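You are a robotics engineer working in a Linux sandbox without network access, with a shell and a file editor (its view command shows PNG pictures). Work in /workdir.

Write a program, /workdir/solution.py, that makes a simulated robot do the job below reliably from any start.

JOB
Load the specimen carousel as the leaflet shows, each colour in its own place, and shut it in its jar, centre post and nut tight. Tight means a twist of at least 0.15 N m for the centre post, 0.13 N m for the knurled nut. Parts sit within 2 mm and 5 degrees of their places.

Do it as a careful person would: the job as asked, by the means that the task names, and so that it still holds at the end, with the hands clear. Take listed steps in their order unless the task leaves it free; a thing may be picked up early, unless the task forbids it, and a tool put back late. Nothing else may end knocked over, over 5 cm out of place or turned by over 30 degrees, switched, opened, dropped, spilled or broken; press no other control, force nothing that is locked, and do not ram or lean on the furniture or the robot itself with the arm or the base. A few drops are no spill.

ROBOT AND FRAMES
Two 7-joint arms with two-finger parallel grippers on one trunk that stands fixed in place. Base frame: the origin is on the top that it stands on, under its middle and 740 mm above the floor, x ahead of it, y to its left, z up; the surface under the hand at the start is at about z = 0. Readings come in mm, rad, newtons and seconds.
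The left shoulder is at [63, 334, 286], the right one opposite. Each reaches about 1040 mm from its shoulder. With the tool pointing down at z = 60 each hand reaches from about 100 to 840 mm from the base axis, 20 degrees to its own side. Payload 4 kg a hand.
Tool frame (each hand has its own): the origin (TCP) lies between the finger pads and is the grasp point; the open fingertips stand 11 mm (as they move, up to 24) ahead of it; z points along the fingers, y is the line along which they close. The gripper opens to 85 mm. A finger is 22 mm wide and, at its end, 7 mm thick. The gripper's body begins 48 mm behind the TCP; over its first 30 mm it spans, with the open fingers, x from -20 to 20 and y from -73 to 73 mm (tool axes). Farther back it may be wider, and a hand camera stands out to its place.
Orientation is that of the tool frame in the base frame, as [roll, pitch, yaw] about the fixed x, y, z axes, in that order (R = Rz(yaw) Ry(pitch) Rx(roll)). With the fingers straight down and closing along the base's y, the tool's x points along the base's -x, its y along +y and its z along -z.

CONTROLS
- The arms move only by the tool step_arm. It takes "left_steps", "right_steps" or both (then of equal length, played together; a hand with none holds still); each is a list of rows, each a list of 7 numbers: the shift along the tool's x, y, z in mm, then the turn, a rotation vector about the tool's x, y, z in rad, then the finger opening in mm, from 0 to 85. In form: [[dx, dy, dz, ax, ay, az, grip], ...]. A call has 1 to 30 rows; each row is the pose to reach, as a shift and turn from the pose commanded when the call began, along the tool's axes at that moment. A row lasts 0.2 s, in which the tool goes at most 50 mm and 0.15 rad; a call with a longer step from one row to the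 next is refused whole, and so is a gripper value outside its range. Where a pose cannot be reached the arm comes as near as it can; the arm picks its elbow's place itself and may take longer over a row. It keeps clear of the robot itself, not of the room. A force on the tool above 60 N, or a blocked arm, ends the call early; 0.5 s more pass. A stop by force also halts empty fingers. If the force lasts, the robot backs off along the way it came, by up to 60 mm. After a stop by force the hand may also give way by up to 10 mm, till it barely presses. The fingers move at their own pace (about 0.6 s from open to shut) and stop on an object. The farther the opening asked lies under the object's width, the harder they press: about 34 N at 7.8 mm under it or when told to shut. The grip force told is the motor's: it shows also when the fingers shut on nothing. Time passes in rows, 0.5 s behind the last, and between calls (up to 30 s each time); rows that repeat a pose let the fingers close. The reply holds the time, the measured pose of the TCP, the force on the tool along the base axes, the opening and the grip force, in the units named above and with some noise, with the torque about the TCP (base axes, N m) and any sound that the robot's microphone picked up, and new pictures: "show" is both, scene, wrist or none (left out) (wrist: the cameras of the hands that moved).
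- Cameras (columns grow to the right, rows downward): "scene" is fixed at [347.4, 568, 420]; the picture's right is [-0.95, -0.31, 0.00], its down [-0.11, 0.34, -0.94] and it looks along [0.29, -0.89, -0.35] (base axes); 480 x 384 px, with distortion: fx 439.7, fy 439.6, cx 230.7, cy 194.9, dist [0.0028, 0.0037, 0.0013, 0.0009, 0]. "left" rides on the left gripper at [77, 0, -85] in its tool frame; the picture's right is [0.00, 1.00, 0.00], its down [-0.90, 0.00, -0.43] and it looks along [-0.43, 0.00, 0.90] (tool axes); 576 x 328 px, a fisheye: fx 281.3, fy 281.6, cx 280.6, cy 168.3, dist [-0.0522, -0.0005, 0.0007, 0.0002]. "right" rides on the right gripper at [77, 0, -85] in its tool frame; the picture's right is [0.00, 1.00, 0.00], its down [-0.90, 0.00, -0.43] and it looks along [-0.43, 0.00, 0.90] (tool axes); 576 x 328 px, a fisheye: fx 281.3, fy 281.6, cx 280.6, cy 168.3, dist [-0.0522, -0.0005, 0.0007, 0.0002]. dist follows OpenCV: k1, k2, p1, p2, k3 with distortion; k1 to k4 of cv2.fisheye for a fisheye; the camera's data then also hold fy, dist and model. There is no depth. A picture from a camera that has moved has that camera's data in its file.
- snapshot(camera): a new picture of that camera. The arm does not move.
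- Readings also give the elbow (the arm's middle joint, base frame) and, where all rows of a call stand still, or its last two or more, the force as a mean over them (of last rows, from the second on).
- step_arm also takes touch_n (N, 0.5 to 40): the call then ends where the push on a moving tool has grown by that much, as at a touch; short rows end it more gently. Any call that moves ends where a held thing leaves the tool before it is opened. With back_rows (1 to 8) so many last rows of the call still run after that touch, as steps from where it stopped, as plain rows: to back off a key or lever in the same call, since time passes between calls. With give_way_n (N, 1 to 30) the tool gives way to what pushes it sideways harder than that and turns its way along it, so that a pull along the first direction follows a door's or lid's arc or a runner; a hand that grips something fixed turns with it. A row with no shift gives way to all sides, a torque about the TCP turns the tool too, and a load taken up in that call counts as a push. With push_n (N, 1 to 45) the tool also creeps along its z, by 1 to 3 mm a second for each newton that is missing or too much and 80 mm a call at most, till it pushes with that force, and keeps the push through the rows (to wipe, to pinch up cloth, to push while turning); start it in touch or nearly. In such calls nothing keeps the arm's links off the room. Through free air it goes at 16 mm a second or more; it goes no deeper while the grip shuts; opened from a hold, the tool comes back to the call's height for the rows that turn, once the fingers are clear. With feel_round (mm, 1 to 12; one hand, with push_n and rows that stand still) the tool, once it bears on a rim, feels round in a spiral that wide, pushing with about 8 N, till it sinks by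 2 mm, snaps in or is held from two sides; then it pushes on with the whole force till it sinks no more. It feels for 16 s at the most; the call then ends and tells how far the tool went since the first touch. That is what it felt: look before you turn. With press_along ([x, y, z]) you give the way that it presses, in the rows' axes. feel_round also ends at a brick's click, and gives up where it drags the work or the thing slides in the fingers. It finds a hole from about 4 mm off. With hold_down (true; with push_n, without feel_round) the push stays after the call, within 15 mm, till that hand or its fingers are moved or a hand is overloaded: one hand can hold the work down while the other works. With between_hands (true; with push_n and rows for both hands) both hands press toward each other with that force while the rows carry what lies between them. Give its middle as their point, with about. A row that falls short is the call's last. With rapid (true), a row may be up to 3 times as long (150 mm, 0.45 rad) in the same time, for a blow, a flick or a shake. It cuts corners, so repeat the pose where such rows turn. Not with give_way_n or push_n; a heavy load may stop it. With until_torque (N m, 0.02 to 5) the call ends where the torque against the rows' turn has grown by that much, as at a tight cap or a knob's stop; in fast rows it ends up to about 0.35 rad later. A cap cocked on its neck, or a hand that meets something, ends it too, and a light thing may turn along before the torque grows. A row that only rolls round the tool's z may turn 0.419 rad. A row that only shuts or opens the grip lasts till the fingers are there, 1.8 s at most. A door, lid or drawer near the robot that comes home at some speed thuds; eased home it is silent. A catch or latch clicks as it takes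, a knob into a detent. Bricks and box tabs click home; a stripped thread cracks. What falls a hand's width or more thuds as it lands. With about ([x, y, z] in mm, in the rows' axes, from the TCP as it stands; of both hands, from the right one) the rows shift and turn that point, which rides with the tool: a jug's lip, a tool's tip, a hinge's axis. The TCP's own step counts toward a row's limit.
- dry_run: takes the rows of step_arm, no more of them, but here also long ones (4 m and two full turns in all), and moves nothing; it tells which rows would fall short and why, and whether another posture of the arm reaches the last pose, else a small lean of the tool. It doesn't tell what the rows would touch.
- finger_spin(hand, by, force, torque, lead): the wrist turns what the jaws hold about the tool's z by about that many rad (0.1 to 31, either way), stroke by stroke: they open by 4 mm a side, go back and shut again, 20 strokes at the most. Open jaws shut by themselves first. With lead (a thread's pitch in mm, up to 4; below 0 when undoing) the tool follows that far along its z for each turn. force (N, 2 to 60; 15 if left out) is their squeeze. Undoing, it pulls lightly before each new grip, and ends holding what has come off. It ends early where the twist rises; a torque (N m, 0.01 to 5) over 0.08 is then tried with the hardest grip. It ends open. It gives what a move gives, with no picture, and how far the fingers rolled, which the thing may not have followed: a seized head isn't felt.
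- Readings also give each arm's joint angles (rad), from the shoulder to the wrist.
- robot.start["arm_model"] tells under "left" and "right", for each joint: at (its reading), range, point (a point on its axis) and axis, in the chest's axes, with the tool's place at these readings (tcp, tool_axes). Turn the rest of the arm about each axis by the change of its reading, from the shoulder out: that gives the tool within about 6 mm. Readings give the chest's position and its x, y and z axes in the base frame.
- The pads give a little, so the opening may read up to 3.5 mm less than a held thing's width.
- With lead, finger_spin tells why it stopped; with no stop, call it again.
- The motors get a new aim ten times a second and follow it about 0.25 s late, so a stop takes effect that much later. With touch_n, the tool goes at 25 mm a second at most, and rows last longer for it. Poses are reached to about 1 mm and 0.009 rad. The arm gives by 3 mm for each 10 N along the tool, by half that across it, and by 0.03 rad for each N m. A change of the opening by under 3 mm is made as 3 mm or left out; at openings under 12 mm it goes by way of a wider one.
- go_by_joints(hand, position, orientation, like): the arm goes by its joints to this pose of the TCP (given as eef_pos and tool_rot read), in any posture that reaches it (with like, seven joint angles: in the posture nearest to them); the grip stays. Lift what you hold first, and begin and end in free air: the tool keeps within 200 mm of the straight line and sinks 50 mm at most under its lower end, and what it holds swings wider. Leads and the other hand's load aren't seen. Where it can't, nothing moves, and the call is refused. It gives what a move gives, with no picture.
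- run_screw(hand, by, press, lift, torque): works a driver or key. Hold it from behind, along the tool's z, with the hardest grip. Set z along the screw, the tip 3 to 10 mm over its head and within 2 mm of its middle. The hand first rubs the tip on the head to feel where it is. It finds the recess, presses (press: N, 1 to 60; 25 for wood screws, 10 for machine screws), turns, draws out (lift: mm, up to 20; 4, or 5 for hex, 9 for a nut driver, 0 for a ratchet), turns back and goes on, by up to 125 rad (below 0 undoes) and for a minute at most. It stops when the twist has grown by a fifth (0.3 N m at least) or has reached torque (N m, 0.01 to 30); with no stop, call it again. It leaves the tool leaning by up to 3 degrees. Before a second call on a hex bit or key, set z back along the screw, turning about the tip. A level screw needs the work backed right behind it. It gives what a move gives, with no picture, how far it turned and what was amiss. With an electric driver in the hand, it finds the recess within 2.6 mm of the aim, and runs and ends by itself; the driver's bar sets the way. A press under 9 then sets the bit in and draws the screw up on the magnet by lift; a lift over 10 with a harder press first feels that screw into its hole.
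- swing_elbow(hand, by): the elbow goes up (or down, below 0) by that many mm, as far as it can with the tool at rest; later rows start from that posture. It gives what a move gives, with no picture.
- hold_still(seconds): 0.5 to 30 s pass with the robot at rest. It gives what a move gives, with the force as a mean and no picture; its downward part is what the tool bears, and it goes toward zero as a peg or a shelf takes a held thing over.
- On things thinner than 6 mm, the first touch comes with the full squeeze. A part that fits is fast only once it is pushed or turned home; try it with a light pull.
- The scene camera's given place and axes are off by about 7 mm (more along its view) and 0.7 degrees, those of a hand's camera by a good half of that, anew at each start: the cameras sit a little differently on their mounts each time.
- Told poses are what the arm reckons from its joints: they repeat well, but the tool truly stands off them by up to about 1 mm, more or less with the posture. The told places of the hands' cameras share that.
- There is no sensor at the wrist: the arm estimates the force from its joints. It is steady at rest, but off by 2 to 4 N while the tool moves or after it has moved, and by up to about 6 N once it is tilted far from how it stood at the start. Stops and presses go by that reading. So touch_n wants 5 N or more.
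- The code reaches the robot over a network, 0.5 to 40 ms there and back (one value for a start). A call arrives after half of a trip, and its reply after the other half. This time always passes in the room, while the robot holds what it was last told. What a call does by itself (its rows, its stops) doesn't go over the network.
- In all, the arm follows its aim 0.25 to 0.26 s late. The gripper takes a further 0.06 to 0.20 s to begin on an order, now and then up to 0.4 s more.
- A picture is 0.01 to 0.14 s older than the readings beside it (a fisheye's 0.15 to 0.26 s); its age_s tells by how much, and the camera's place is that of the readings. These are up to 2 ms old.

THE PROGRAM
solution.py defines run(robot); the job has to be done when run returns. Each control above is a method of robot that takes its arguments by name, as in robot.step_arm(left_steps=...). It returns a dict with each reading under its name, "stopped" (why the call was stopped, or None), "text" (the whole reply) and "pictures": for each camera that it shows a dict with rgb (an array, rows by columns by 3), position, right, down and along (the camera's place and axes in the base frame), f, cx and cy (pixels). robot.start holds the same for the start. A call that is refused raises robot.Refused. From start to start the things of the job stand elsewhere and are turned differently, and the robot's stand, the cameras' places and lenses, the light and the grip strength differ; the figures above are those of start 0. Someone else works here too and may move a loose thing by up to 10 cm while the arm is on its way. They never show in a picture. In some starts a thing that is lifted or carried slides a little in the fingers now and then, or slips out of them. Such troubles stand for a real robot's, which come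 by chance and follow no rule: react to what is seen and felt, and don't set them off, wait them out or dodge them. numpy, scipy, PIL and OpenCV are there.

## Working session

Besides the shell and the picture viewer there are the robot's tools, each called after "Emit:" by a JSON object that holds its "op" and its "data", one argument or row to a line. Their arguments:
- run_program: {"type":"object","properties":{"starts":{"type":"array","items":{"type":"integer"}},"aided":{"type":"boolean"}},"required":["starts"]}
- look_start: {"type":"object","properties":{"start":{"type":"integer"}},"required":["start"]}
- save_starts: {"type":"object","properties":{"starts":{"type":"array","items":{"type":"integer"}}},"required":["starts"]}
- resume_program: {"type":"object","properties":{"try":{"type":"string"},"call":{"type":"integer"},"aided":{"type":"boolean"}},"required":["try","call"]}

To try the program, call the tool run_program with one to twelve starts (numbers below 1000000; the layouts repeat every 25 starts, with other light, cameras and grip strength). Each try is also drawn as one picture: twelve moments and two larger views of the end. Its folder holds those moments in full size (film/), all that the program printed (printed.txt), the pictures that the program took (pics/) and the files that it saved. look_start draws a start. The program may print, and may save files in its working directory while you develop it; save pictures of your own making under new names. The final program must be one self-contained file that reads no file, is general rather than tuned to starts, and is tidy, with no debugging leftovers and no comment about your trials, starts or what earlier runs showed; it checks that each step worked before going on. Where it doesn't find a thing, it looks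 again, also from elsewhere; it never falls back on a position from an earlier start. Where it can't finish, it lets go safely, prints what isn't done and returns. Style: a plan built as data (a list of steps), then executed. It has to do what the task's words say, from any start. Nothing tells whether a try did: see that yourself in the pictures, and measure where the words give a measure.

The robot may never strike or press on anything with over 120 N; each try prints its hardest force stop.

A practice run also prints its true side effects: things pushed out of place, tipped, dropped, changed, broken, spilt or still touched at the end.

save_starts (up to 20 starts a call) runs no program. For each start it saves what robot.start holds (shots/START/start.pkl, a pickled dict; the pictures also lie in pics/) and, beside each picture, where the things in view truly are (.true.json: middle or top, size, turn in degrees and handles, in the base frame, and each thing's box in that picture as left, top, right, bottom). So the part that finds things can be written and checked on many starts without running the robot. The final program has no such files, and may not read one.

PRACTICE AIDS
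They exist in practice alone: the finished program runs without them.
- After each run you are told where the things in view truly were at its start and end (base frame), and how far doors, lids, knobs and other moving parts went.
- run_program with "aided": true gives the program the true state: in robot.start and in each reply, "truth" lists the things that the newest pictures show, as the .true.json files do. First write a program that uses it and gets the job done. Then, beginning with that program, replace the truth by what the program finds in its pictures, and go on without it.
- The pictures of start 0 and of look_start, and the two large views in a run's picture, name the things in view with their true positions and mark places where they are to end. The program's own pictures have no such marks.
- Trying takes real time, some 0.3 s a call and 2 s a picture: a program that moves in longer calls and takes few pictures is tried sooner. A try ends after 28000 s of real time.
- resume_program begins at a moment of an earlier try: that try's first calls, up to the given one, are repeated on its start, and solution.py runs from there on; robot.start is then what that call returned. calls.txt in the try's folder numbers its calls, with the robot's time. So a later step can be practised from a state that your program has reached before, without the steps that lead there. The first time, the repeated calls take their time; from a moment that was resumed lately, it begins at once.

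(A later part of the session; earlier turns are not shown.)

View /workdir/v/m1.png

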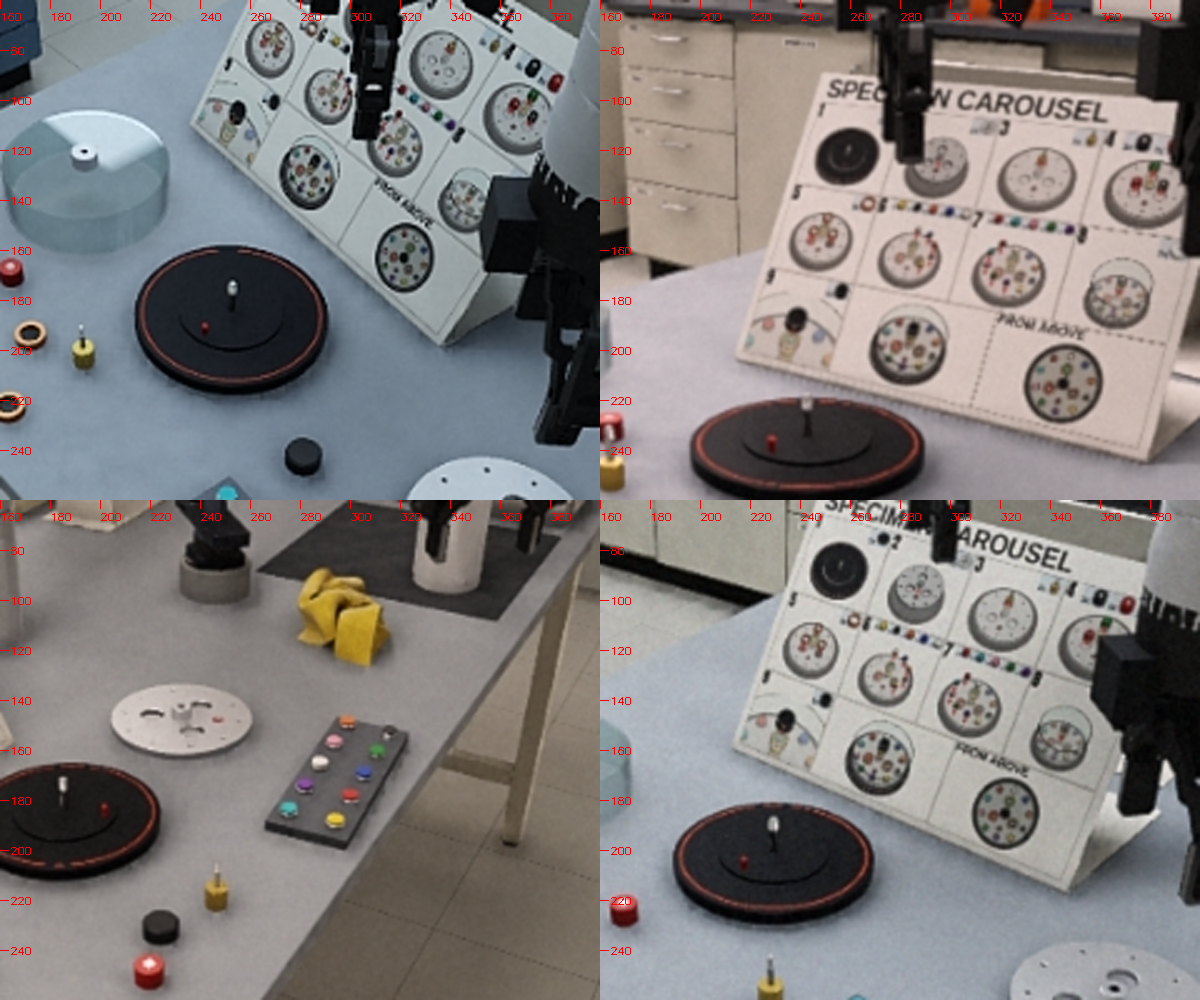

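```bash
cd /workdir && wc -l src/*.py && cat build.sh && cat src/a_head.py src/d_arm.py
```

```text
  228 src/a_head.py
  315 src/b_see.py
  126 src/c_find.py
  252 src/d_arm.py
  198 src/e_bench.py
   70 src/f_grasp.py
  301 src/g_hand.py
  205 src/h_job.py
   69 src/i_plan.py
 1764 total
#!/bin/bash
# ./build.sh        -> development solution.py ; ./build.sh final -> tidy solution.py
cd /workdir
if [ "$1" = final ]; then cat src/[a-y]_*.py | grep -v '# dev$' > solution.py
else (cat src/[a-y]_*.py dev.py; echo "LAYOUTS = $(cat layouts.txt)"; cat ${1:-choose.py}) > solution.py; fi
python3 -m py_compile solution.py && python3 -m pyflakes solution.py 2>/dev/null; wc -l solution.py
"""Load the specimen carousel as its leaflet shows and shut it in its jar.

The right hand does the work and looks with its own camera. Every part is a turned shape, so it is
found and measured by fitting its outline to the edges in the pictures. Lengths are in mm, and a
pose is a 4 x 4 matrix in the base frame.
"""
import re
from dataclasses import dataclass, field, replace
from functools import cached_property, lru_cache
from itertools import chain, product, repeat

import cv2
import numpy as np
from scipy.ndimage import gaussian_filter1d, maximum_filter
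from scipy.optimize import least_squares
from scipy.spatial import ConvexHull
from scipy.spatial.transform import Rotation

# ---------------------------------------------------------------- the parts


@dataclass(frozen=True)
class Shape:
    """A turned part. Heights count from the face that it stands on."""
    drums: tuple            # its cylinders, the widest first: (radius, bottom, top)
    marks: tuple            # further circles on its top faces or, at height 0, its underside: (radius, height)
    face: tuple             # the top face that shows its colour: (inner radius, outer radius, height)
    width: float = 0        # between the fingers
    tips: float = 0         # height of the fingertips when it is held
    slant: float = 0        # how far the fingers may be out of line with it when it is put in
    rests: tuple = (0,)     # the leans, in degrees from upright, at which it comes to rest on a flat top
    core: tuple = (0, 0)    # half the sides of a rectangle that takes the place of the axis

    @property
    def radius(self):
        return self.drums[0][0] + np.hypot(*self.core)

    @property
    def middle(self):
        return sum(self.drums[0][1:]) / 2

    @property
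    def top(self):
        return max(drum[2] for drum in self.drums)

    def radial(self, points):
        """How far points, given in the part's own frame, lie from its axis."""
        return np.linalg.norm(np.maximum(np.abs(points[..., :2]) - self.core, 0), axis=-1)


SHAPES = {
    "base": Shape(((95, 0, 15), (52, 15, 20), (4, 20, 55)), (), (55, 95, 15)),
    "rack": Shape(((2, 0, 12),), (), (0, 2, 12), core=(118, 43)),
    "plate": Shape(((80, 0, 10), (11, 10, 24)), ((4.4, 24),), (50, 80, 10), 22, 12, 0.35),
    "post": Shape(((9.8, 0, 21.9), (2.8, 21.9, 49.4)), (), (4, 9.8, 21.9), 19.8, 5, 0.04, (0, 90)),
    "mount": Shape(((12.45, 0, 17.7),), ((4.6, 19),), (5.5, 12.45, 17.7), 25, 8.5, 0.04, (0, 90, 180)),
    "collar": Shape(((15, 0, 10),), ((10.4, 10), (13, 0)), (10.4, 15, 10), 30, 1.5, 0.04, (0, 90, 180)),
    "stub": Shape(((9.2, 0, 4.7), (8.05, 4.7, 8.8), (1.6, -8, 0)), (), (0, 8.05, 8.8), 18, 1.5, 0.15, (47, 97, 180)),
    "lid": Shape(((90, 0, 52), (14, 52, 66)), ((3.3, 66),), (4.5, 14, 66), 28, 54, 0.35),
    "nut": Shape(((16, 0, 14.3),), ((3, 0),), (0, 16, 14.3), 32, 3, 0.04, (0, 90, 180)),
}
SEAL = (87.5, 16)           # the red ring on the base: radius, height
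KEY_CIRCLE = 42             # the key pin and its red-ringed hole lie this far from the axis
KEY_RING, KEY_PIN_TOP = 5.8, 31
PLATE_SEAT, PLATE_TOP, RACK_TOP = 20, 30, 12
HOLE_SHADE = 2.3            # the dark part of a pin hole begins this far under the plate's top
RACK_HOLES = (192, 48)      # the sides of the rectangle on which they lie

# ---------------------------------------------------------------- geometry

UP = np.array([0.0, 0.0, 1.0])


def pose_of(position, axes=np.eye(3)):
    pose = np.eye(4)
    pose[:3, :3], pose[:3, 3] = axes, position
    return pose


def moved(pose, points):
    return np.asarray(points, float) @ pose[:3, :3].T + pose[:3, 3]


def turn(vector):
    return Rotation.from_rotvec(vector).as_matrix()


def unit(vector):
    return vector / np.maximum(np.linalg.norm(vector, axis=-1, keepdims=True), 1e-9)


def wrapped(angle):
    return (angle + np.pi) % (2 * np.pi) - np.pi


def yaw_of(pose):
    return np.arctan2(pose[1, 0], pose[0, 0])


def polar(radius, angle, height=0.0):
    return np.stack(np.broadcast_arrays(radius * np.cos(angle), radius * np.sin(angle), height), -1)


def distance(first, second):
    return np.linalg.norm(first[:3, 3] - second[:3, 3])


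def shifted(pose, change, axes=np.eye(3)):
    """The pose after a shift along, and a turn about, the given axes."""
    return pose_of(pose[:3, 3] + axes @ change[:3], turn(axes @ change[3:]) @ pose[:3, :3])


def difference(pose, other):
    """The shift and the turn that lead from the other pose to this one."""
    return np.r_[(pose - other)[:3, 3], Rotation.from_matrix(pose[:3, :3] @ other[:3, :3].T).as_rotvec()]


def corner_angle(first, second, opposite):
    """The angle between the first two sides of a triangle."""
    return np.arccos(np.clip((first ** 2 + second ** 2 - opposite ** 2) / (2 * first * second), -1, 1))


def best_first(ranked):
    return sorted(ranked, key=lambda entry: -entry[0])


def cheapest(options, further_cost, limit=np.inf):
    """The choice among the (cost, choice) options that costs least in all, if that is under the limit."""
    best = None
    for cost, choice in sorted(options, key=lambda option: option[0]):
        if cost >= limit:
            break
        cost += further_cost(choice)
        if cost < limit:
            limit, best = cost, choice
    return best


def is_upright(pose):
    return pose[2, 2] > 0.9


def slope_of(pose):
    """The sine of the angle between a part's axis and the vertical."""
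    return np.hypot(*pose[:2, 2])


def lean_of(pose, heading):
    """How far a part's top leans away from the heading."""
    return np.arctan2(-pose[:3, 2] @ polar(1, heading), pose[2, 2])


def heading_of(pose):
    """The heading from which a part's top leans straight away."""
    return np.arctan2(-pose[1, 2], -pose[0, 2])


def clearance(shape, pose):
    """The height of a part's middle over the top that it rests on."""
    if is_upright(pose):
        return shape.middle
    return max(radius * slope_of(pose) - (height - shape.middle) * pose[2, 2]
               for radius, *heights in shape.drums for height in heights)


def resting(shape, spot, lean=0.0, heading=0.0):
    """The pose of a part that rests on the spot, with its middle over it."""
    pose = pose_of(spot, turn(heading * UP) @ turn([0, -lean, 0]))
    return pose_of(spot + clearance(shape, pose) * UP - shape.middle * pose[:3, 2], pose[:3, :3])


def spot_under(shape, pose):
    return moved(pose, shape.middle * UP) - clearance(shape, pose) * UP


def circle(radius, height, spacing=1.2, most=120):
    """Points on a level circle about the z axis, and its direction at each."""
    angles = np.linspace(0, 2 * np.pi, int(np.clip(2 * np.pi * radius / spacing, 16, most)), endpoint=False)
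    return polar(radius, angles, height), polar(1.0, angles + np.pi / 2)


def hidden(drums, points, eye):
    """Which points the drums hide from the eye, all in the drums' own frame."""
    ray = eye - points
    covered = np.zeros(len(points), bool)
    rise = np.where(np.abs(ray[:, 2]) < 1e-6, 1e-6, ray[:, 2])
    nearest = -(points[:, :2] * ray[:, :2]).sum(1) / np.maximum((ray[:, :2] ** 2).sum(1), 1e-9)
    for radius, bottom, top in drums:
        ends = (np.array([[bottom + 0.2], [top - 0.2]]) - points[:, 2]) / rise
        first, last = np.maximum(ends.min(0), 0), np.minimum(ends.max(0), 1)
        closest = points[:, :2] + np.clip(nearest, first, last)[:, None] * ray[:, :2]
        covered |= (first < last) & (np.linalg.norm(closest, axis=1) < radius - 0.2)
    return covered


def outline(shape, eye):
    """The edges of a shape that show from the eye, in its own frame: points and directions."""
    bearing, off_axis = np.arctan2(eye[1], eye[0]), np.hypot(eye[0], eye[1])
    pieces = [circle(*mark) for mark in shape.marks if (eye[2] > mark[1]) == (mark[1] > 0)]
    for radius, bottom, top in shape.drums:
        spread = np.arccos(min(radius / max(off_axis, 1e-6), 1))
        for height, face_shows in ((top, eye[2] > top), (bottom, eye[2] < bottom)):
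            points, directions = circle(radius, height)
            shows = face_shows | (np.abs(wrapped(np.arctan2(points[:, 1], points[:, 0]) - bearing)) < spread)
            pieces.append((points[shows], directions[shows]))
        count = int((top - bottom) * off_axis / np.linalg.norm(eye) / 1.2)
        for side in (-spread, spread) if spread and count else ():
            heights = bottom + (top - bottom) * (np.arange(count) + 0.5) / count
            pieces.append((polar(radius, bearing + side, heights), np.tile(UP, (count, 1))))
    points, directions = (np.concatenate(column) for column in zip(*pieces))
    shows = ~hidden(shape.drums, points, eye)
    return points[shows], directions[shows]


def tip_lead(opening):
    """How far the fingertips stand ahead of the TCP; they swing on links 57 mm long."""
    return np.sqrt(57 ** 2 - (opening / 2 - 5) ** 2) - 32.4


def finger_blocks(opening):
    """The corners of the convex blocks that make up both fingers, in the tool frame."""
    gap, tip = opening / 2, tip_lead(opening)
    profiles = [(11, [(gap, tip), (gap + 8, tip), (gap + 15, tip - 16), (gap + 16, tip - 40), (gap, tip - 40)]),
                (14, [(gap, tip - 38), (gap + 16, tip - 34), (gap + 33, tip - 46), (gap + 33, tip - 60), (gap, tip - 60)]),
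                (20, [(gap + 1, tip - 40), (gap + 14, tip - 40), (22, -78), (5, -78)]),
                (11, [(gap + 20, tip - 48), (gap + 33, tip - 46), (72, -68 - opening / 5), (50, -85)])]
    return [np.array([(x, side * y, z) for x in (-half, half) for y, z in profile])
            for half, profile in profiles for side in (-1, 1)]


# ---------------------------------------------------------------- the arm
#
# The fingers always close along a level line, so five numbers, a "stance", tell how the tool stands:
# x, y, z, the heading of its camera side, and the tilt of the fingers toward that heading.

UPPER_ARM, FOREARM, WRIST_TO_TCP = 421, 314, 310
NEAREST, REACH = 265, 718           # from the shoulder to the wrist, with some bend of the elbow to spare
LEAST_BEND = 0.12                   # a wrist that is straighter than this may flip over
SAG = 100                           # the elbow may sink so far below its highest place
GIVE = 0.35                         # mm that the arm gives for each newton
OPEN, SHUT = 85, 0


class Trouble(Exception):
    """A step didn't go as planned and has to be begun again."""


class DeadEnd(Exception):
    """The job can't be finished."""


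def tool_pose(stance):
    return pose_of(stance[:3], turn(stance[3] * UP) @ turn([0, -stance[4], 0]) @ np.diag([1, -1, -1]))


def stance_with(point, spot, heading, tilt):
    """The stance at which a point of the tool frame lies at the spot."""
    return np.r_[spot - moved(tool_pose([0, 0, 0, heading, tilt]), point), heading, tilt]


def displaced(stance, shift):
    return stance + np.r_[shift, 0, 0]


def raised(stance, height):
    return displaced(stance, height * UP)


def backed_off(stance, length):
    return displaced(stance, -length * tool_pose(stance)[:3, 2])


def between(start, goal, stride, swing=0.14):
    """Stances from start, which is left out, to goal."""
    change = goal - start
    count = int(max(np.linalg.norm(change[:3]) / stride, np.linalg.norm(change[3:]) / swing) + 0.999) or 1
    return [start + change * (k + 1) / count for k in range(count)]


def along(start, corners, stride, swing=0.14):
    return [stance for pair in zip([start, *corners], corners) for stance in between(*pair, stride, swing)]


def eased(start, goal):
    """Poses from start, which is left out, to goal, no farther apart than two rows may be."""
    change = difference(goal, start)
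    count = int(max(np.linalg.norm(change[:3]) / 48, np.linalg.norm(change[3:]) / 0.145)) + 1
    return [shifted(start, change * (k + 1) / count) for k in range(count)]


def slack_taken_up(stance):
    """Corners that end at stance with every joint turning the same way each time, so that its play repeats."""
    return [displaced(stance, (0, 2.5, 9)), raised(stance, 4), stance]


def elbow_room(elbow):
    """How well the upper arm clears the leaflet's top, close by on its right; the elbow counts from the shoulder."""
    return elbow[2] + max(elbow[1], -130) - 15


def number_after(words, text):
    found = re.search(words + r" *(-?\d+\.?\d*)", text)
    return float(found[1]) if found else 0.0


class Arm:
    """One arm: what it last reported, and the pose that it was last told to take."""

    def __init__(self, robot, side):
        self.robot, self.side, self.grip = robot, side, OPEN
        self.chest = pose_of(robot.start["chest position"], np.transpose(robot.start["chest axes"]))
        self.model = {name: np.array(values, float) for name, values in robot.start["arm_model"][side].items()}
        self.shoulder = moved(self.chest, self.model["point"][1])
        self.note(robot.start)

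    def note(self, reply, aim=None):
        def reading(name):
            return np.array(reply[f"{self.side}_{name}"], float)

        self.reply, self.stopped = reply, reply["stopped"]
        self.pose = pose_of(reading("eef_pos"), Rotation.from_euler("xyz", reading("tool_rot")).as_matrix())
        self.width, self.joints = float(reading("width")), reading("joint angles")
        self.aim = self.pose if aim is None else aim

    def true_up(self):
        """In free air the tool stands where it was told to, so let the one inform the other."""
        error = difference(self.pose, self.aim)
        share = 1 if np.linalg.norm(error[:3]) > 2.5 or np.linalg.norm(error[3:]) > 0.02 else 0.25
        self.aim = shifted(self.aim, share * error)

    def stance_of(self, pose):
        about = self.bearing(pose[:3, 3]) + self.joints[6]
        heading = about + wrapped(np.arctan2(pose[0, 1], -pose[1, 1]) - about)
        return np.r_[pose[:3, 3], heading, np.arctan2(pose[2, 0], -pose[2, 2])]

    @property
    def stance(self):
        return self.stance_of(self.aim)

    def bearing(self, position):
        """The heading at which the wrist's last joint is in the middle of its range."""
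        return np.arctan2(position[1] - self.shoulder[1], position[0] - self.shoulder[0])

    def wrist(self, stance):
        return backed_off(stance, WRIST_TO_TCP)[:3] - self.shoulder

    def bend(self, stance):
        """The least angle between the forearm and the tool, wherever the elbow stands."""
        wrist = self.wrist(stance)
        return np.arccos(tool_pose(stance)[:3, 2] @ unit(wrist)) - corner_angle(np.linalg.norm(wrist), FOREARM, UPPER_ARM)

    def highest_elbow(self, stance):
        wrist = self.wrist(stance)
        rise = np.arcsin(unit(wrist)[2]) + corner_angle(np.linalg.norm(wrist), UPPER_ARM, FOREARM)
        return UPPER_ARM * polar(np.cos(rise), np.arctan2(wrist[1], wrist[0]), np.sin(rise))

    def reaches(self, stance):
        """Whether the arm can take the stance with its wrist in range and its elbow clear."""
        return (abs(stance[3] - self.bearing(stance[:3])) < 2.6 - 0.8 * abs(stance[4])
                and NEAREST < np.linalg.norm(self.wrist(stance)) <= REACH
                and self.bend(stance) >= LEAST_BEND and elbow_room(self.highest_elbow(stance)) >= 20)

    def within_reach(self, stance):
        """The stance, with less tilt if the wrist would be too straight, and shifted if it would be out of range."""
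        while self.bend(stance) < LEAST_BEND - 0.03 and abs(stance[4]) > 0.02:
            stance = np.r_[stance[:4], stance[4] - 0.02 * np.sign(stance[4])]
        wrist = self.wrist(stance)
        out, limits = np.hypot(*wrist[:2]), np.sqrt(np.maximum(np.square([NEAREST, REACH]) - wrist[2] ** 2, 0))
        outward = unit(np.r_[wrist[:2], 0])
        stance = displaced(stance, (np.clip(out, *limits) - out) * outward)
        while elbow_room(self.highest_elbow(stance)) < 15:
            stance = displaced(stance, -3 * outward)
        return stance

    def links(self, joints):
        """The tool's pose at these joint angles, a point on each joint's axis, and the axes."""
        frame, points, axes = self.chest, [], []
        for point, axis, angle in zip(self.model["point"], self.model["axis"], joints - self.model["at"]):
            points.append(moved(frame, point))
            axes.append(frame[:3, :3] @ axis)
            frame = frame @ pose_of(point, turn(angle * axis)) @ pose_of(-point)
        return frame @ pose_of(self.model["tcp"], self.model["tool_axes"].T), np.array(points), np.array(axes)

    def rows_with_elbow_up(self, stances):
        """How many of the stances the arm goes through, by the least turns of its joints, before its elbow is too low."""
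        joints = self.joints
        for count, stance in enumerate(stances):
            for _ in range(3):
                pose, points, axes = self.links(joints)
                jacobian = np.vstack([np.cross(axes, pose[:3, 3] - points).T, axes.T])
                joints = joints + np.linalg.pinv(jacobian) @ difference(tool_pose(stance), pose)
            elbow = points[3] - self.shoulder
            if self.highest_elbow(stance)[2] - elbow[2] > (SAG if elbow_room(elbow) > 0 else 10):
                return count
        return len(stances)

    def play(self, stances, grip=None, **options):
        """Go through the stances, a row each; tell whether the arm came to the end."""
        self.grip = self.grip if grip is None else grip
        corners = [self.aim, *map(tool_pose, stances)]
        way = [pose for pair in zip(corners, corners[1:]) for pose in eased(*pair)]
        for first in range(0, len(way), 30):
            poses = way[first:first + 30]
            steps = [np.linalg.inv(self.aim) @ pose for pose in poses]
            rows = [[*step[:3, 3].tolist(), *Rotation.from_matrix(step[:3, :3]).as_rotvec().tolist(), float(self.grip)]
                    for step in steps]
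            last = first + 30 >= len(way)
            asked = {name: value for name, value in options.items() if last or name != "show"}
            start = self.aim
            self.note(self.robot.step_arm(**{f"{self.side}_steps": rows}, **asked), poses[-1])
            if self.stopped:
                self.aim = self.left_at([start, *poses]) if "row's line" in self.stopped else self.pose
                return False
        return True

    def left_at(self, poses):
        """The pose on the rows' line that lies nearest to the tool."""
        line = np.concatenate([np.linspace(*pair, 20) for pair in zip(poses, poses[1:])])
        nearest = line[(np.linalg.norm(line[:, :3, 3] - self.pose[:3, 3], axis=1)
                        + 30 * np.linalg.norm(line[:, :3, :3] - self.pose[:3, :3], axis=(1, 2))).argmin()]
        return pose_of(nearest[:3, 3], Rotation.from_matrix(nearest[:3, :3]).as_matrix())

    def sweep(self, stances, grip, **options):
        """Play the stances, with a halt to raise the elbow wherever it would sink too far."""
        while (count := self.rows_with_elbow_up(stances) or 1) < len(stances):
            if not self.play(stances[:count], grip):
                return False
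            sag = self.shoulder[2] + self.highest_elbow(self.stance)[2] - self.reply[f"{self.side}_elbow"][2]
            self.note(self.robot.swing_elbow(hand=self.side, by=float(max(sag, 5))), self.aim)
            stances = stances[count:]
        return self.play(stances, grip, **options)

    def move(self, *corners, stride=40, **options):
        return self.play(along(self.stance, corners, stride), **options)

    def jaws(self, grip):
        self.grip = grip
        self.note(self.robot.step_arm(**{f"{self.side}_steps": [[0, 0, 0, 0, 0, 0, float(grip)]]}), self.aim)

    def feel_round(self, force):
        """Press straight down, feeling round for the way in, and then let the push off."""
        down = (-UP @ self.aim[:3, :3]).tolist()
        still = [[0, 0, 0, 0, 0, 0, float(self.grip)]] * 5
        self.note(self.robot.step_arm(**{f"{self.side}_steps": still}, push_n=force, press_along=down, feel_round=4))
        if not self.stopped:
            self.aim = shifted(self.pose, np.r_[-GIVE * force * UP, 0, 0, 0])
            self.move(self.stance_of(self.pose))

    def spin(self, by, force, torque, pitch):
        """Turn what is between the fingers along its thread; tell how far the fingers rolled."""
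        self.note(self.robot.finger_spin(hand=self.side, by=by, force=force, torque=torque, lead=pitch * np.sign(by)))
        self.grip = self.width
        return abs(number_after("fingers rolled:", self.reply["text"]))

    def go_by_joints(self, stance, posture):
        pose = tool_pose(stance)
        self.note(self.robot.go_by_joints(hand=self.side, position=pose[:3, 3].tolist(), like=list(posture),
                                          orientation=Rotation.from_matrix(pose[:3, :3]).as_euler("xyz").tolist()))


@lru_cache(maxsize=None)
def hand_points(opening):
    """Points on the fingers, the gripper's body, its camera and the wrist, in the tool frame."""
    points = []
    for block in finger_blocks(opening):
        profile = block[:len(block) // 2]
        for corner, following in zip(profile, np.roll(profile, 1, axis=0)):
            edge = np.linspace(corner, following, int(np.linalg.norm(following - corner) / 5) + 2)[1:]
            points += [edge * (share, 1, 1) for share in np.linspace(-1, 1, 5)]
    body = ((8, -48), (18, -48), (32, -70), (45, -85), (45, -130), (50, -220), (50, -WRIST_TO_TCP))
    points += [circle(radius, height, 6)[0] for radius, height in body]
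    points.append(grid(25, 6.25) + (77, 0, -68))
    return np.concatenate(points)


@lru_cache(maxsize=None)
def part_points(shape):
    """Points on a part's surface, in its own frame."""
    return np.concatenate([circle(radius, height, 4, 60)[0] for radius, bottom, top in shape.drums
                           for height in np.linspace(bottom, top, 2 + int((top - bottom) / 15))])
```

```bash
cd /workdir && cat src/e_bench.py src/f_grasp.py
```

```text
# ---------------------------------------------------------------- what stands on the bench

LEAFLET_SIDE = polar(1, np.radians(-130))       # the leaflet stands on this side of the parts and leans away
LEAFLET_GAP = 45                                # so much of the top is free between them


@dataclass(eq=False)
class Part:
    name: str
    kind: str
    paint: str
    seat: np.ndarray = None         # where it belongs, in the frame of the carousel's base
    seated: bool = False
    pose: np.ndarray = None         # None while it isn't known
    last_seen: np.ndarray = None
    misses: list = field(default_factory=list)      # where the fingers failed to get it: (stance, spot)

    @property
    def shape(self):
        return SHAPES[self.kind]

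    @property
    def racked(self):
        return self.kind == "stub" and self.pose is not None and is_upright(self.pose) and self.pose[2, 3] == RACK_TOP

    def lose(self):
        if self.pose is not None:
            self.last_seen = self.pose[:3, 3]
        self.pose = None


def gap_to(shape, pose, points):
    """The least distance from the points to a part; below 0 if one lies inside it."""
    local = moved(np.linalg.inv(pose), points)
    radial, height = shape.radial(local), local[:, 2]
    gaps = []
    for radius, bottom, top in shape.drums:
        beside, beyond = radial - radius, np.maximum(bottom - height, height - top)
        gaps.append(np.where((beside > 0) & (beyond > 0), np.hypot(beside, beyond), np.maximum(beside, beyond)).min())
    return min(gaps)


class Bench:
    """What is known of the things on the bench. The base's x axis points at its key pin."""

    def __init__(self, parts):
        self.parts = parts
        self.base, self.rack = Part("base", "base", "black"), Part("rack", "rack", "black")
        self.ground = None      # the hull round the places at which things stood: the top is flat within it

    def things(self, *without):
        return [(part.shape, part.pose) for part in (self.base, self.rack, *self.parts)
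                if part.pose is not None and part not in without]

    def of_kind(self, kind):
        return [part for part in self.parts if part.kind == kind]

    def place_of(self, part):
        return self.base.pose @ part.seat

    def put_base(self, pose):
        self.base.pose = pose
        for part in self.parts:
            if part.seated:
                part.pose = self.place_of(part)

    def note_ground(self):
        prints = [moved(pose, circle(shape.drums[0][0], 0, 20)[0])[:, :2] for shape, pose in self.things() if is_upright(pose)]
        known = [self.ground.points[self.ground.vertices]] if self.ground else []
        self.ground = ConvexHull(np.concatenate(prints + known))

    def outside(self, points):
        return (points[:, :2] @ self.ground.equations[:, :2].T + self.ground.equations[:, 2]).max(1)

    def trespass(self, points):
        """How far the points stray into the room that is left to the leaflet."""
        if self.ground is None:
            return 0
        points, sides = np.reshape(points, (-1, 3)), self.ground.equations
        sides = sides[sides[:, :2] @ LEAFLET_SIDE[:2] > 0.9]
        beyond = points[:, :2] @ sides[:, :2].T + sides[:, 2]
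        return (beyond - LEAFLET_GAP - 0.4 * points[:, 2:]).max(initial=0)

    def gaps(self, points, *without):
        """The distances from the points to those things that are near them."""
        low, high = points.min(0) - 30, points.max(0) + 30
        return np.array([30] + [gap_to(shape, pose, points) for shape, pose in self.things(*without)
                                if np.all(pose[:3, 3] + max(shape.radius, shape.top) > low)
                                and np.all(pose[:3, 3] - shape.radius < high)])

    def level_at(self, points, margin, *without):
        """For each point, the height of the highest face within margin of its plumb line."""
        levels = np.zeros(len(points))
        for shape, pose in self.things(*without):
            radial = shape.radial(moved(np.linalg.inv(pose), points))
            for radius, _, top in shape.drums if is_upright(pose) else ():
                levels = np.maximum(levels, (radial < radius + margin) * (pose[2, 3] + top + radius * slope_of(pose)))
        return levels

    def may_rest(self, part, spots, standing):
        """Those of the spots that lie on a free face. A stub stands only in a hole."""
        levels = self.level_at(np.reshape(spots, (-1, 3)), 4, part)
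        lowest = RACK_TOP if standing and part.kind == "stub" else 0
        return [spot for spot, level in zip(spots, levels) if abs(max(level, lowest) - spot[2]) < 0.1]

    def likely_spots(self, part, views, centres, span, standing):
        """Where a part of this kind may be, within span of one of the centres and on its level; the likeliest first."""
        finder = standing_candidates if standing else fallen_candidates
        ranked = [entry for centre in centres for entry in finder(views, part.shape, centre, span)]
        return self.may_rest(part, [spot for _, spot in best_first(ranked)], standing)[:200]

    def spot(self, parts, views, centre, span):
        """Look in the pictures for these parts, all of one kind and upright on the level of centre."""
        for part in parts:
            part.lose()
        spots = self.likely_spots(parts[0], views, [centre], span, True)
        found = [(merit - self.trespass(pose[:3, 3]) / 200, merit, paint, pose) for paint in {part.paint for part in parts}
                 for merit, pose in standing_sightings(views, parts[0].shape, paint, spots)]
        for _, merit, paint, pose in best_first(found):
            part = next((part for part in parts if part.paint == paint and part.pose is None), None)
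            if part and merit > (0.5 if part.kind == "stub" else 0.65) and self.may_rest(part, [pose[:3, 3]], True):
                part.pose = pose
                log("spot", part.name, "%.2f" % merit, pose[:3, 3].round())  # dev

    def spot_all(self, views, centre):
        """Find every part. Those that the leaflet's pictures can pass for come last, when the ground is known."""
        self.ground = self.rack.pose = None
        for part in self.parts:
            part.lose()
        for kind in ("plate", "lid", "collar", "post", "mount", "nut"):
            self.spot(self.of_kind(kind), views, np.r_[centre[:2], 0], 450)
            self.note_ground()
        stubs = self.of_kind("stub")
        self.spot(stubs, views, np.r_[centre[:2], RACK_TOP], 450)
        places = [stub.pose[:3, 3] for stub in stubs if stub.racked]
        if places:
            self.spot(stubs, views, np.median(places, axis=0), 135)

    def put_rack(self):
        """Tell from the stubs in it where the rack stands."""
        places = np.float32([part.pose[:2, 3] for part in self.parts if part.racked]).reshape(-1, 2)
        middle, sides, degrees = cv2.minAreaRect(places)
        log("rack", middle, sides, degrees)  # dev
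        if np.abs(np.sort(sides)[::-1] - RACK_HOLES).max() > 10:
            raise Trouble("the stubs that were found don't stand as the rack's holes do")
        self.rack.pose = pose_of([*middle, 0], turn(np.radians(degrees + 90 * (sides[1] > sides[0])) * UP))

    def follow_rack(self, views):
        """Find the stubs that are left in the rack anew, and move the rack with them."""
        stubs = [part for part in self.parts if part.racked]
        self.spot(stubs, views, self.rack.pose[:3, 3] + RACK_TOP * UP, 220)
        pairs = np.array([(stub.last_seen, stub.pose[:3, 3]) for stub in stubs if stub.racked])
        if len(pairs):
            before, after = pairs.mean(0)
            angle = np.angle(np.vdot(*((pairs - pairs.mean(0)) @ (1, 1j, 0)).T))
            self.rack.pose = pose_of(after, turn(angle * UP)) @ pose_of(-before) @ self.rack.pose

    def sightings(self, part, views, centre, span):
        """The poses, standing or fallen, in which the part seems to show within span of centre; the best first."""
        def spots(standing, *likeliest):
            return [spot for spot in (*likeliest, *self.likely_spots(part, views, centres, span, standing))
                    if not self.trespass(spot)]

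        levels = {pose[2, 3] + top for shape, pose in self.things() for radius, _, top in shape.drums if radius > 50}
        centres = [np.r_[centre[:2], level] for level in levels | {0, RACK_TOP}]
        found = standing_sightings(views, part.shape, part.paint, spots(True, self.place_of(part)[:3, 3]))
        if not any(part.shape.rests):
            return best_first(found + self.propped_sightings(part, views, centre, span))
        for spot in spots(False, *self.may_rest(part, centres, False))[:16]:
            found += fallen_sightings(views, part.shape, part.paint, spot)
        return best_first(found)

    def propped(self, part, spot):
        """The pose of a wide part over the spot, with its edge on whatever stands there."""
        radius, spot = part.shape.radius, spot * (1, 1, 0)
        rim = circle(radius - 2, 0)[0]
        levels = self.level_at(spot + rim, 0, part)
        uphill = unit(levels @ rim)
        lean = np.arctan((levels / (radius + rim @ uphill)).max())
        return pose_of(spot + radius * np.sin(lean) * UP, turn(lean * np.cross(uphill, UP)))

    def propped_sightings(self, part, views, centre, span):
        """The poses in which a wide part may have come down with its edge on something, each with its merit."""
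        ranked = [entry for height in (8, 16)
                  for entry in standing_candidates(views, part.shape, np.r_[centre[:2], height], span, 2.0)]
        guesses = [self.propped(part, spot) for _, spot in best_first(ranked)[:40] if not self.trespass(spot)]
        guesses = [pose for pose in guesses if is_upright(pose) and slope_of(pose) > 0.01
                   and coat_match(views, part.shape, part.paint, pose) > 0.3]
        fits = [fit_resting(views, part.shape, pose, 8) for pose in guesses[:6]]
        return [(share * coat_match(views, part.shape, part.paint, pose), pose) for pose, share in fits]

    def bare_spots(self, part, margin):
        """Spots on the bare top that have room for the part and this margin round it."""
        radius = part.shape.radius
        spots = np.concatenate([grid(450, 30) + self.base.pose[:3, 3], [part.pose[:3, 3]]]) * (1, 1, 0)
        return list(spots[(self.outside(spots) < 10 - radius) & (self.level_at(spots, radius + margin, part) == 0)])


# ---------------------------------------------------------------- ways to hold a part
#
# A "hold" is a part's pose in the tool frame. A part that has fallen over, or that lies too far off to be
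# taken from straight above, is taken with the fingers tilted, put down at another tilt and taken again.

TILTS = np.radians(np.arange(-30, 61, 3))
SWINGS = np.radians(np.arange(-120, 121, 10))       # headings, counted from the arm's bearing
PAD = 11                                            # half the width of a finger
REGRIP = 20                                         # the cost of putting a part down and taking it again


def is_ready(shape, hold):
    """Whether a part that is held so can be put into its seat: the fingers are in line and end above its underside."""
    corners = moved(np.linalg.inv(hold), [(side, 0, tip_lead(shape.width)) for side in (-PAD, PAD)])
    return -hold[2, 2] > np.cos(shape.slant) and corners[:, 2].min() > -0.8


def releases(shape, hold):
    """The ways to put a held part down: the cost of what is left to do, its lean, the tilt, the height of its middle."""
    middle, sines, cosines = moved(hold, shape.middle * UP), np.sin(TILTS), np.cos(TILTS)
    leans = np.arccos(np.clip(sines * hold[0, 2] - cosines * hold[2, 2], -1, 1))
    over_fingers = sines * middle[0] + PAD * np.abs(sines) + cosines * (tip_lead(shape.width) - middle[2]) + 1
    for index, rest in enumerate(np.radians(shape.rests)):
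        height = clearance(shape, pose_of(UP, turn([0, rest, 0])))
        misses, falls = np.abs(leans - rest), np.maximum(over_fingers - height, 0)
        costs = np.where((misses < 0.17) & (falls < 5), REGRIP * (index + 1) + 10 * misses + falls + np.abs(TILTS), np.inf)
        best = costs.argmin()
        yield costs[best], rest, TILTS[best], height + falls[best]


def work_left(shape, hold):
    return 0 if is_ready(shape, hold) else min(releases(shape, hold))[0]


def headings_for(pose, bearing):
    """The headings at which the fingers close on a part's diameter."""
    if slope_of(pose) < 0.01:
        return bearing + SWINGS
    return bearing + wrapped(heading_of(pose) + np.array([0, np.pi]) - bearing)


def standing_grasps(shape, pose, bearing):
    """Groups of stances that hold a standing part alike, each with a cost and the part's width between the fingers."""
    for tilt in TILTS:
        crossing = np.clip(23 * tilt, -9, 9)        # tilted pads hold the part near their lower corner
        spot = moved(pose, (shape.tips + (PAD - abs(crossing)) * abs(np.sin(tilt)) + PAD * slope_of(pose)) * UP)
        point = (-crossing, 0, tip_lead(shape.width))
        stances = [stance_with(point, spot, heading, tilt) for heading in headings_for(pose, bearing)]
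        yield stances, 8 * abs(tilt) + 2 * (tilt != 0), shape.width


def fallen_grasps(shape, pose, bearing):
    """The same for a fallen part. Where its diameter can't be got at, it may be taken askew from straight above."""
    middle, room = moved(pose, shape.middle * UP), clearance(shape, pose) - 1.5
    groups = headings_for(pose, bearing).reshape(1 if slope_of(pose) < 0.01 else 2, -1)
    for headings, tilt, aside in product(groups, TILTS[::2], range(-8, 9, 2)):
        askew = abs(lean_of(pose, headings[0]) - tilt)
        deepest = shape.middle - 0.8 - (PAD + abs(aside)) * askew if askew < shape.slant else 6
        depth = min((room - PAD * abs(np.sin(tilt)) - aside * np.sin(tilt)) / np.cos(tilt), deepest)
        if depth > 0:
            point = (aside, 0, tip_lead(shape.width) - depth)
            cost = 2 * abs(tilt) + 0.1 * abs(aside) + 4 / (1 + depth)
            yield [stance_with(point, middle, heading, tilt) for heading in headings], cost, shape.width
    for heading, aside in product(bearing + SWINGS, (-4, 0, 4)):
        across = polar(1, heading + np.pi / 2)
        extents = (moved(pose, part_points(shape)) - middle) @ across
        spot, width = middle + (extents.max() + extents.min()) / 2 * across, np.ptp(extents)
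        yield [stance_with((aside, 0, tip_lead(width) - min(room, 6)), spot, heading, 0)], 8 + 0.1 * abs(aside), width
```

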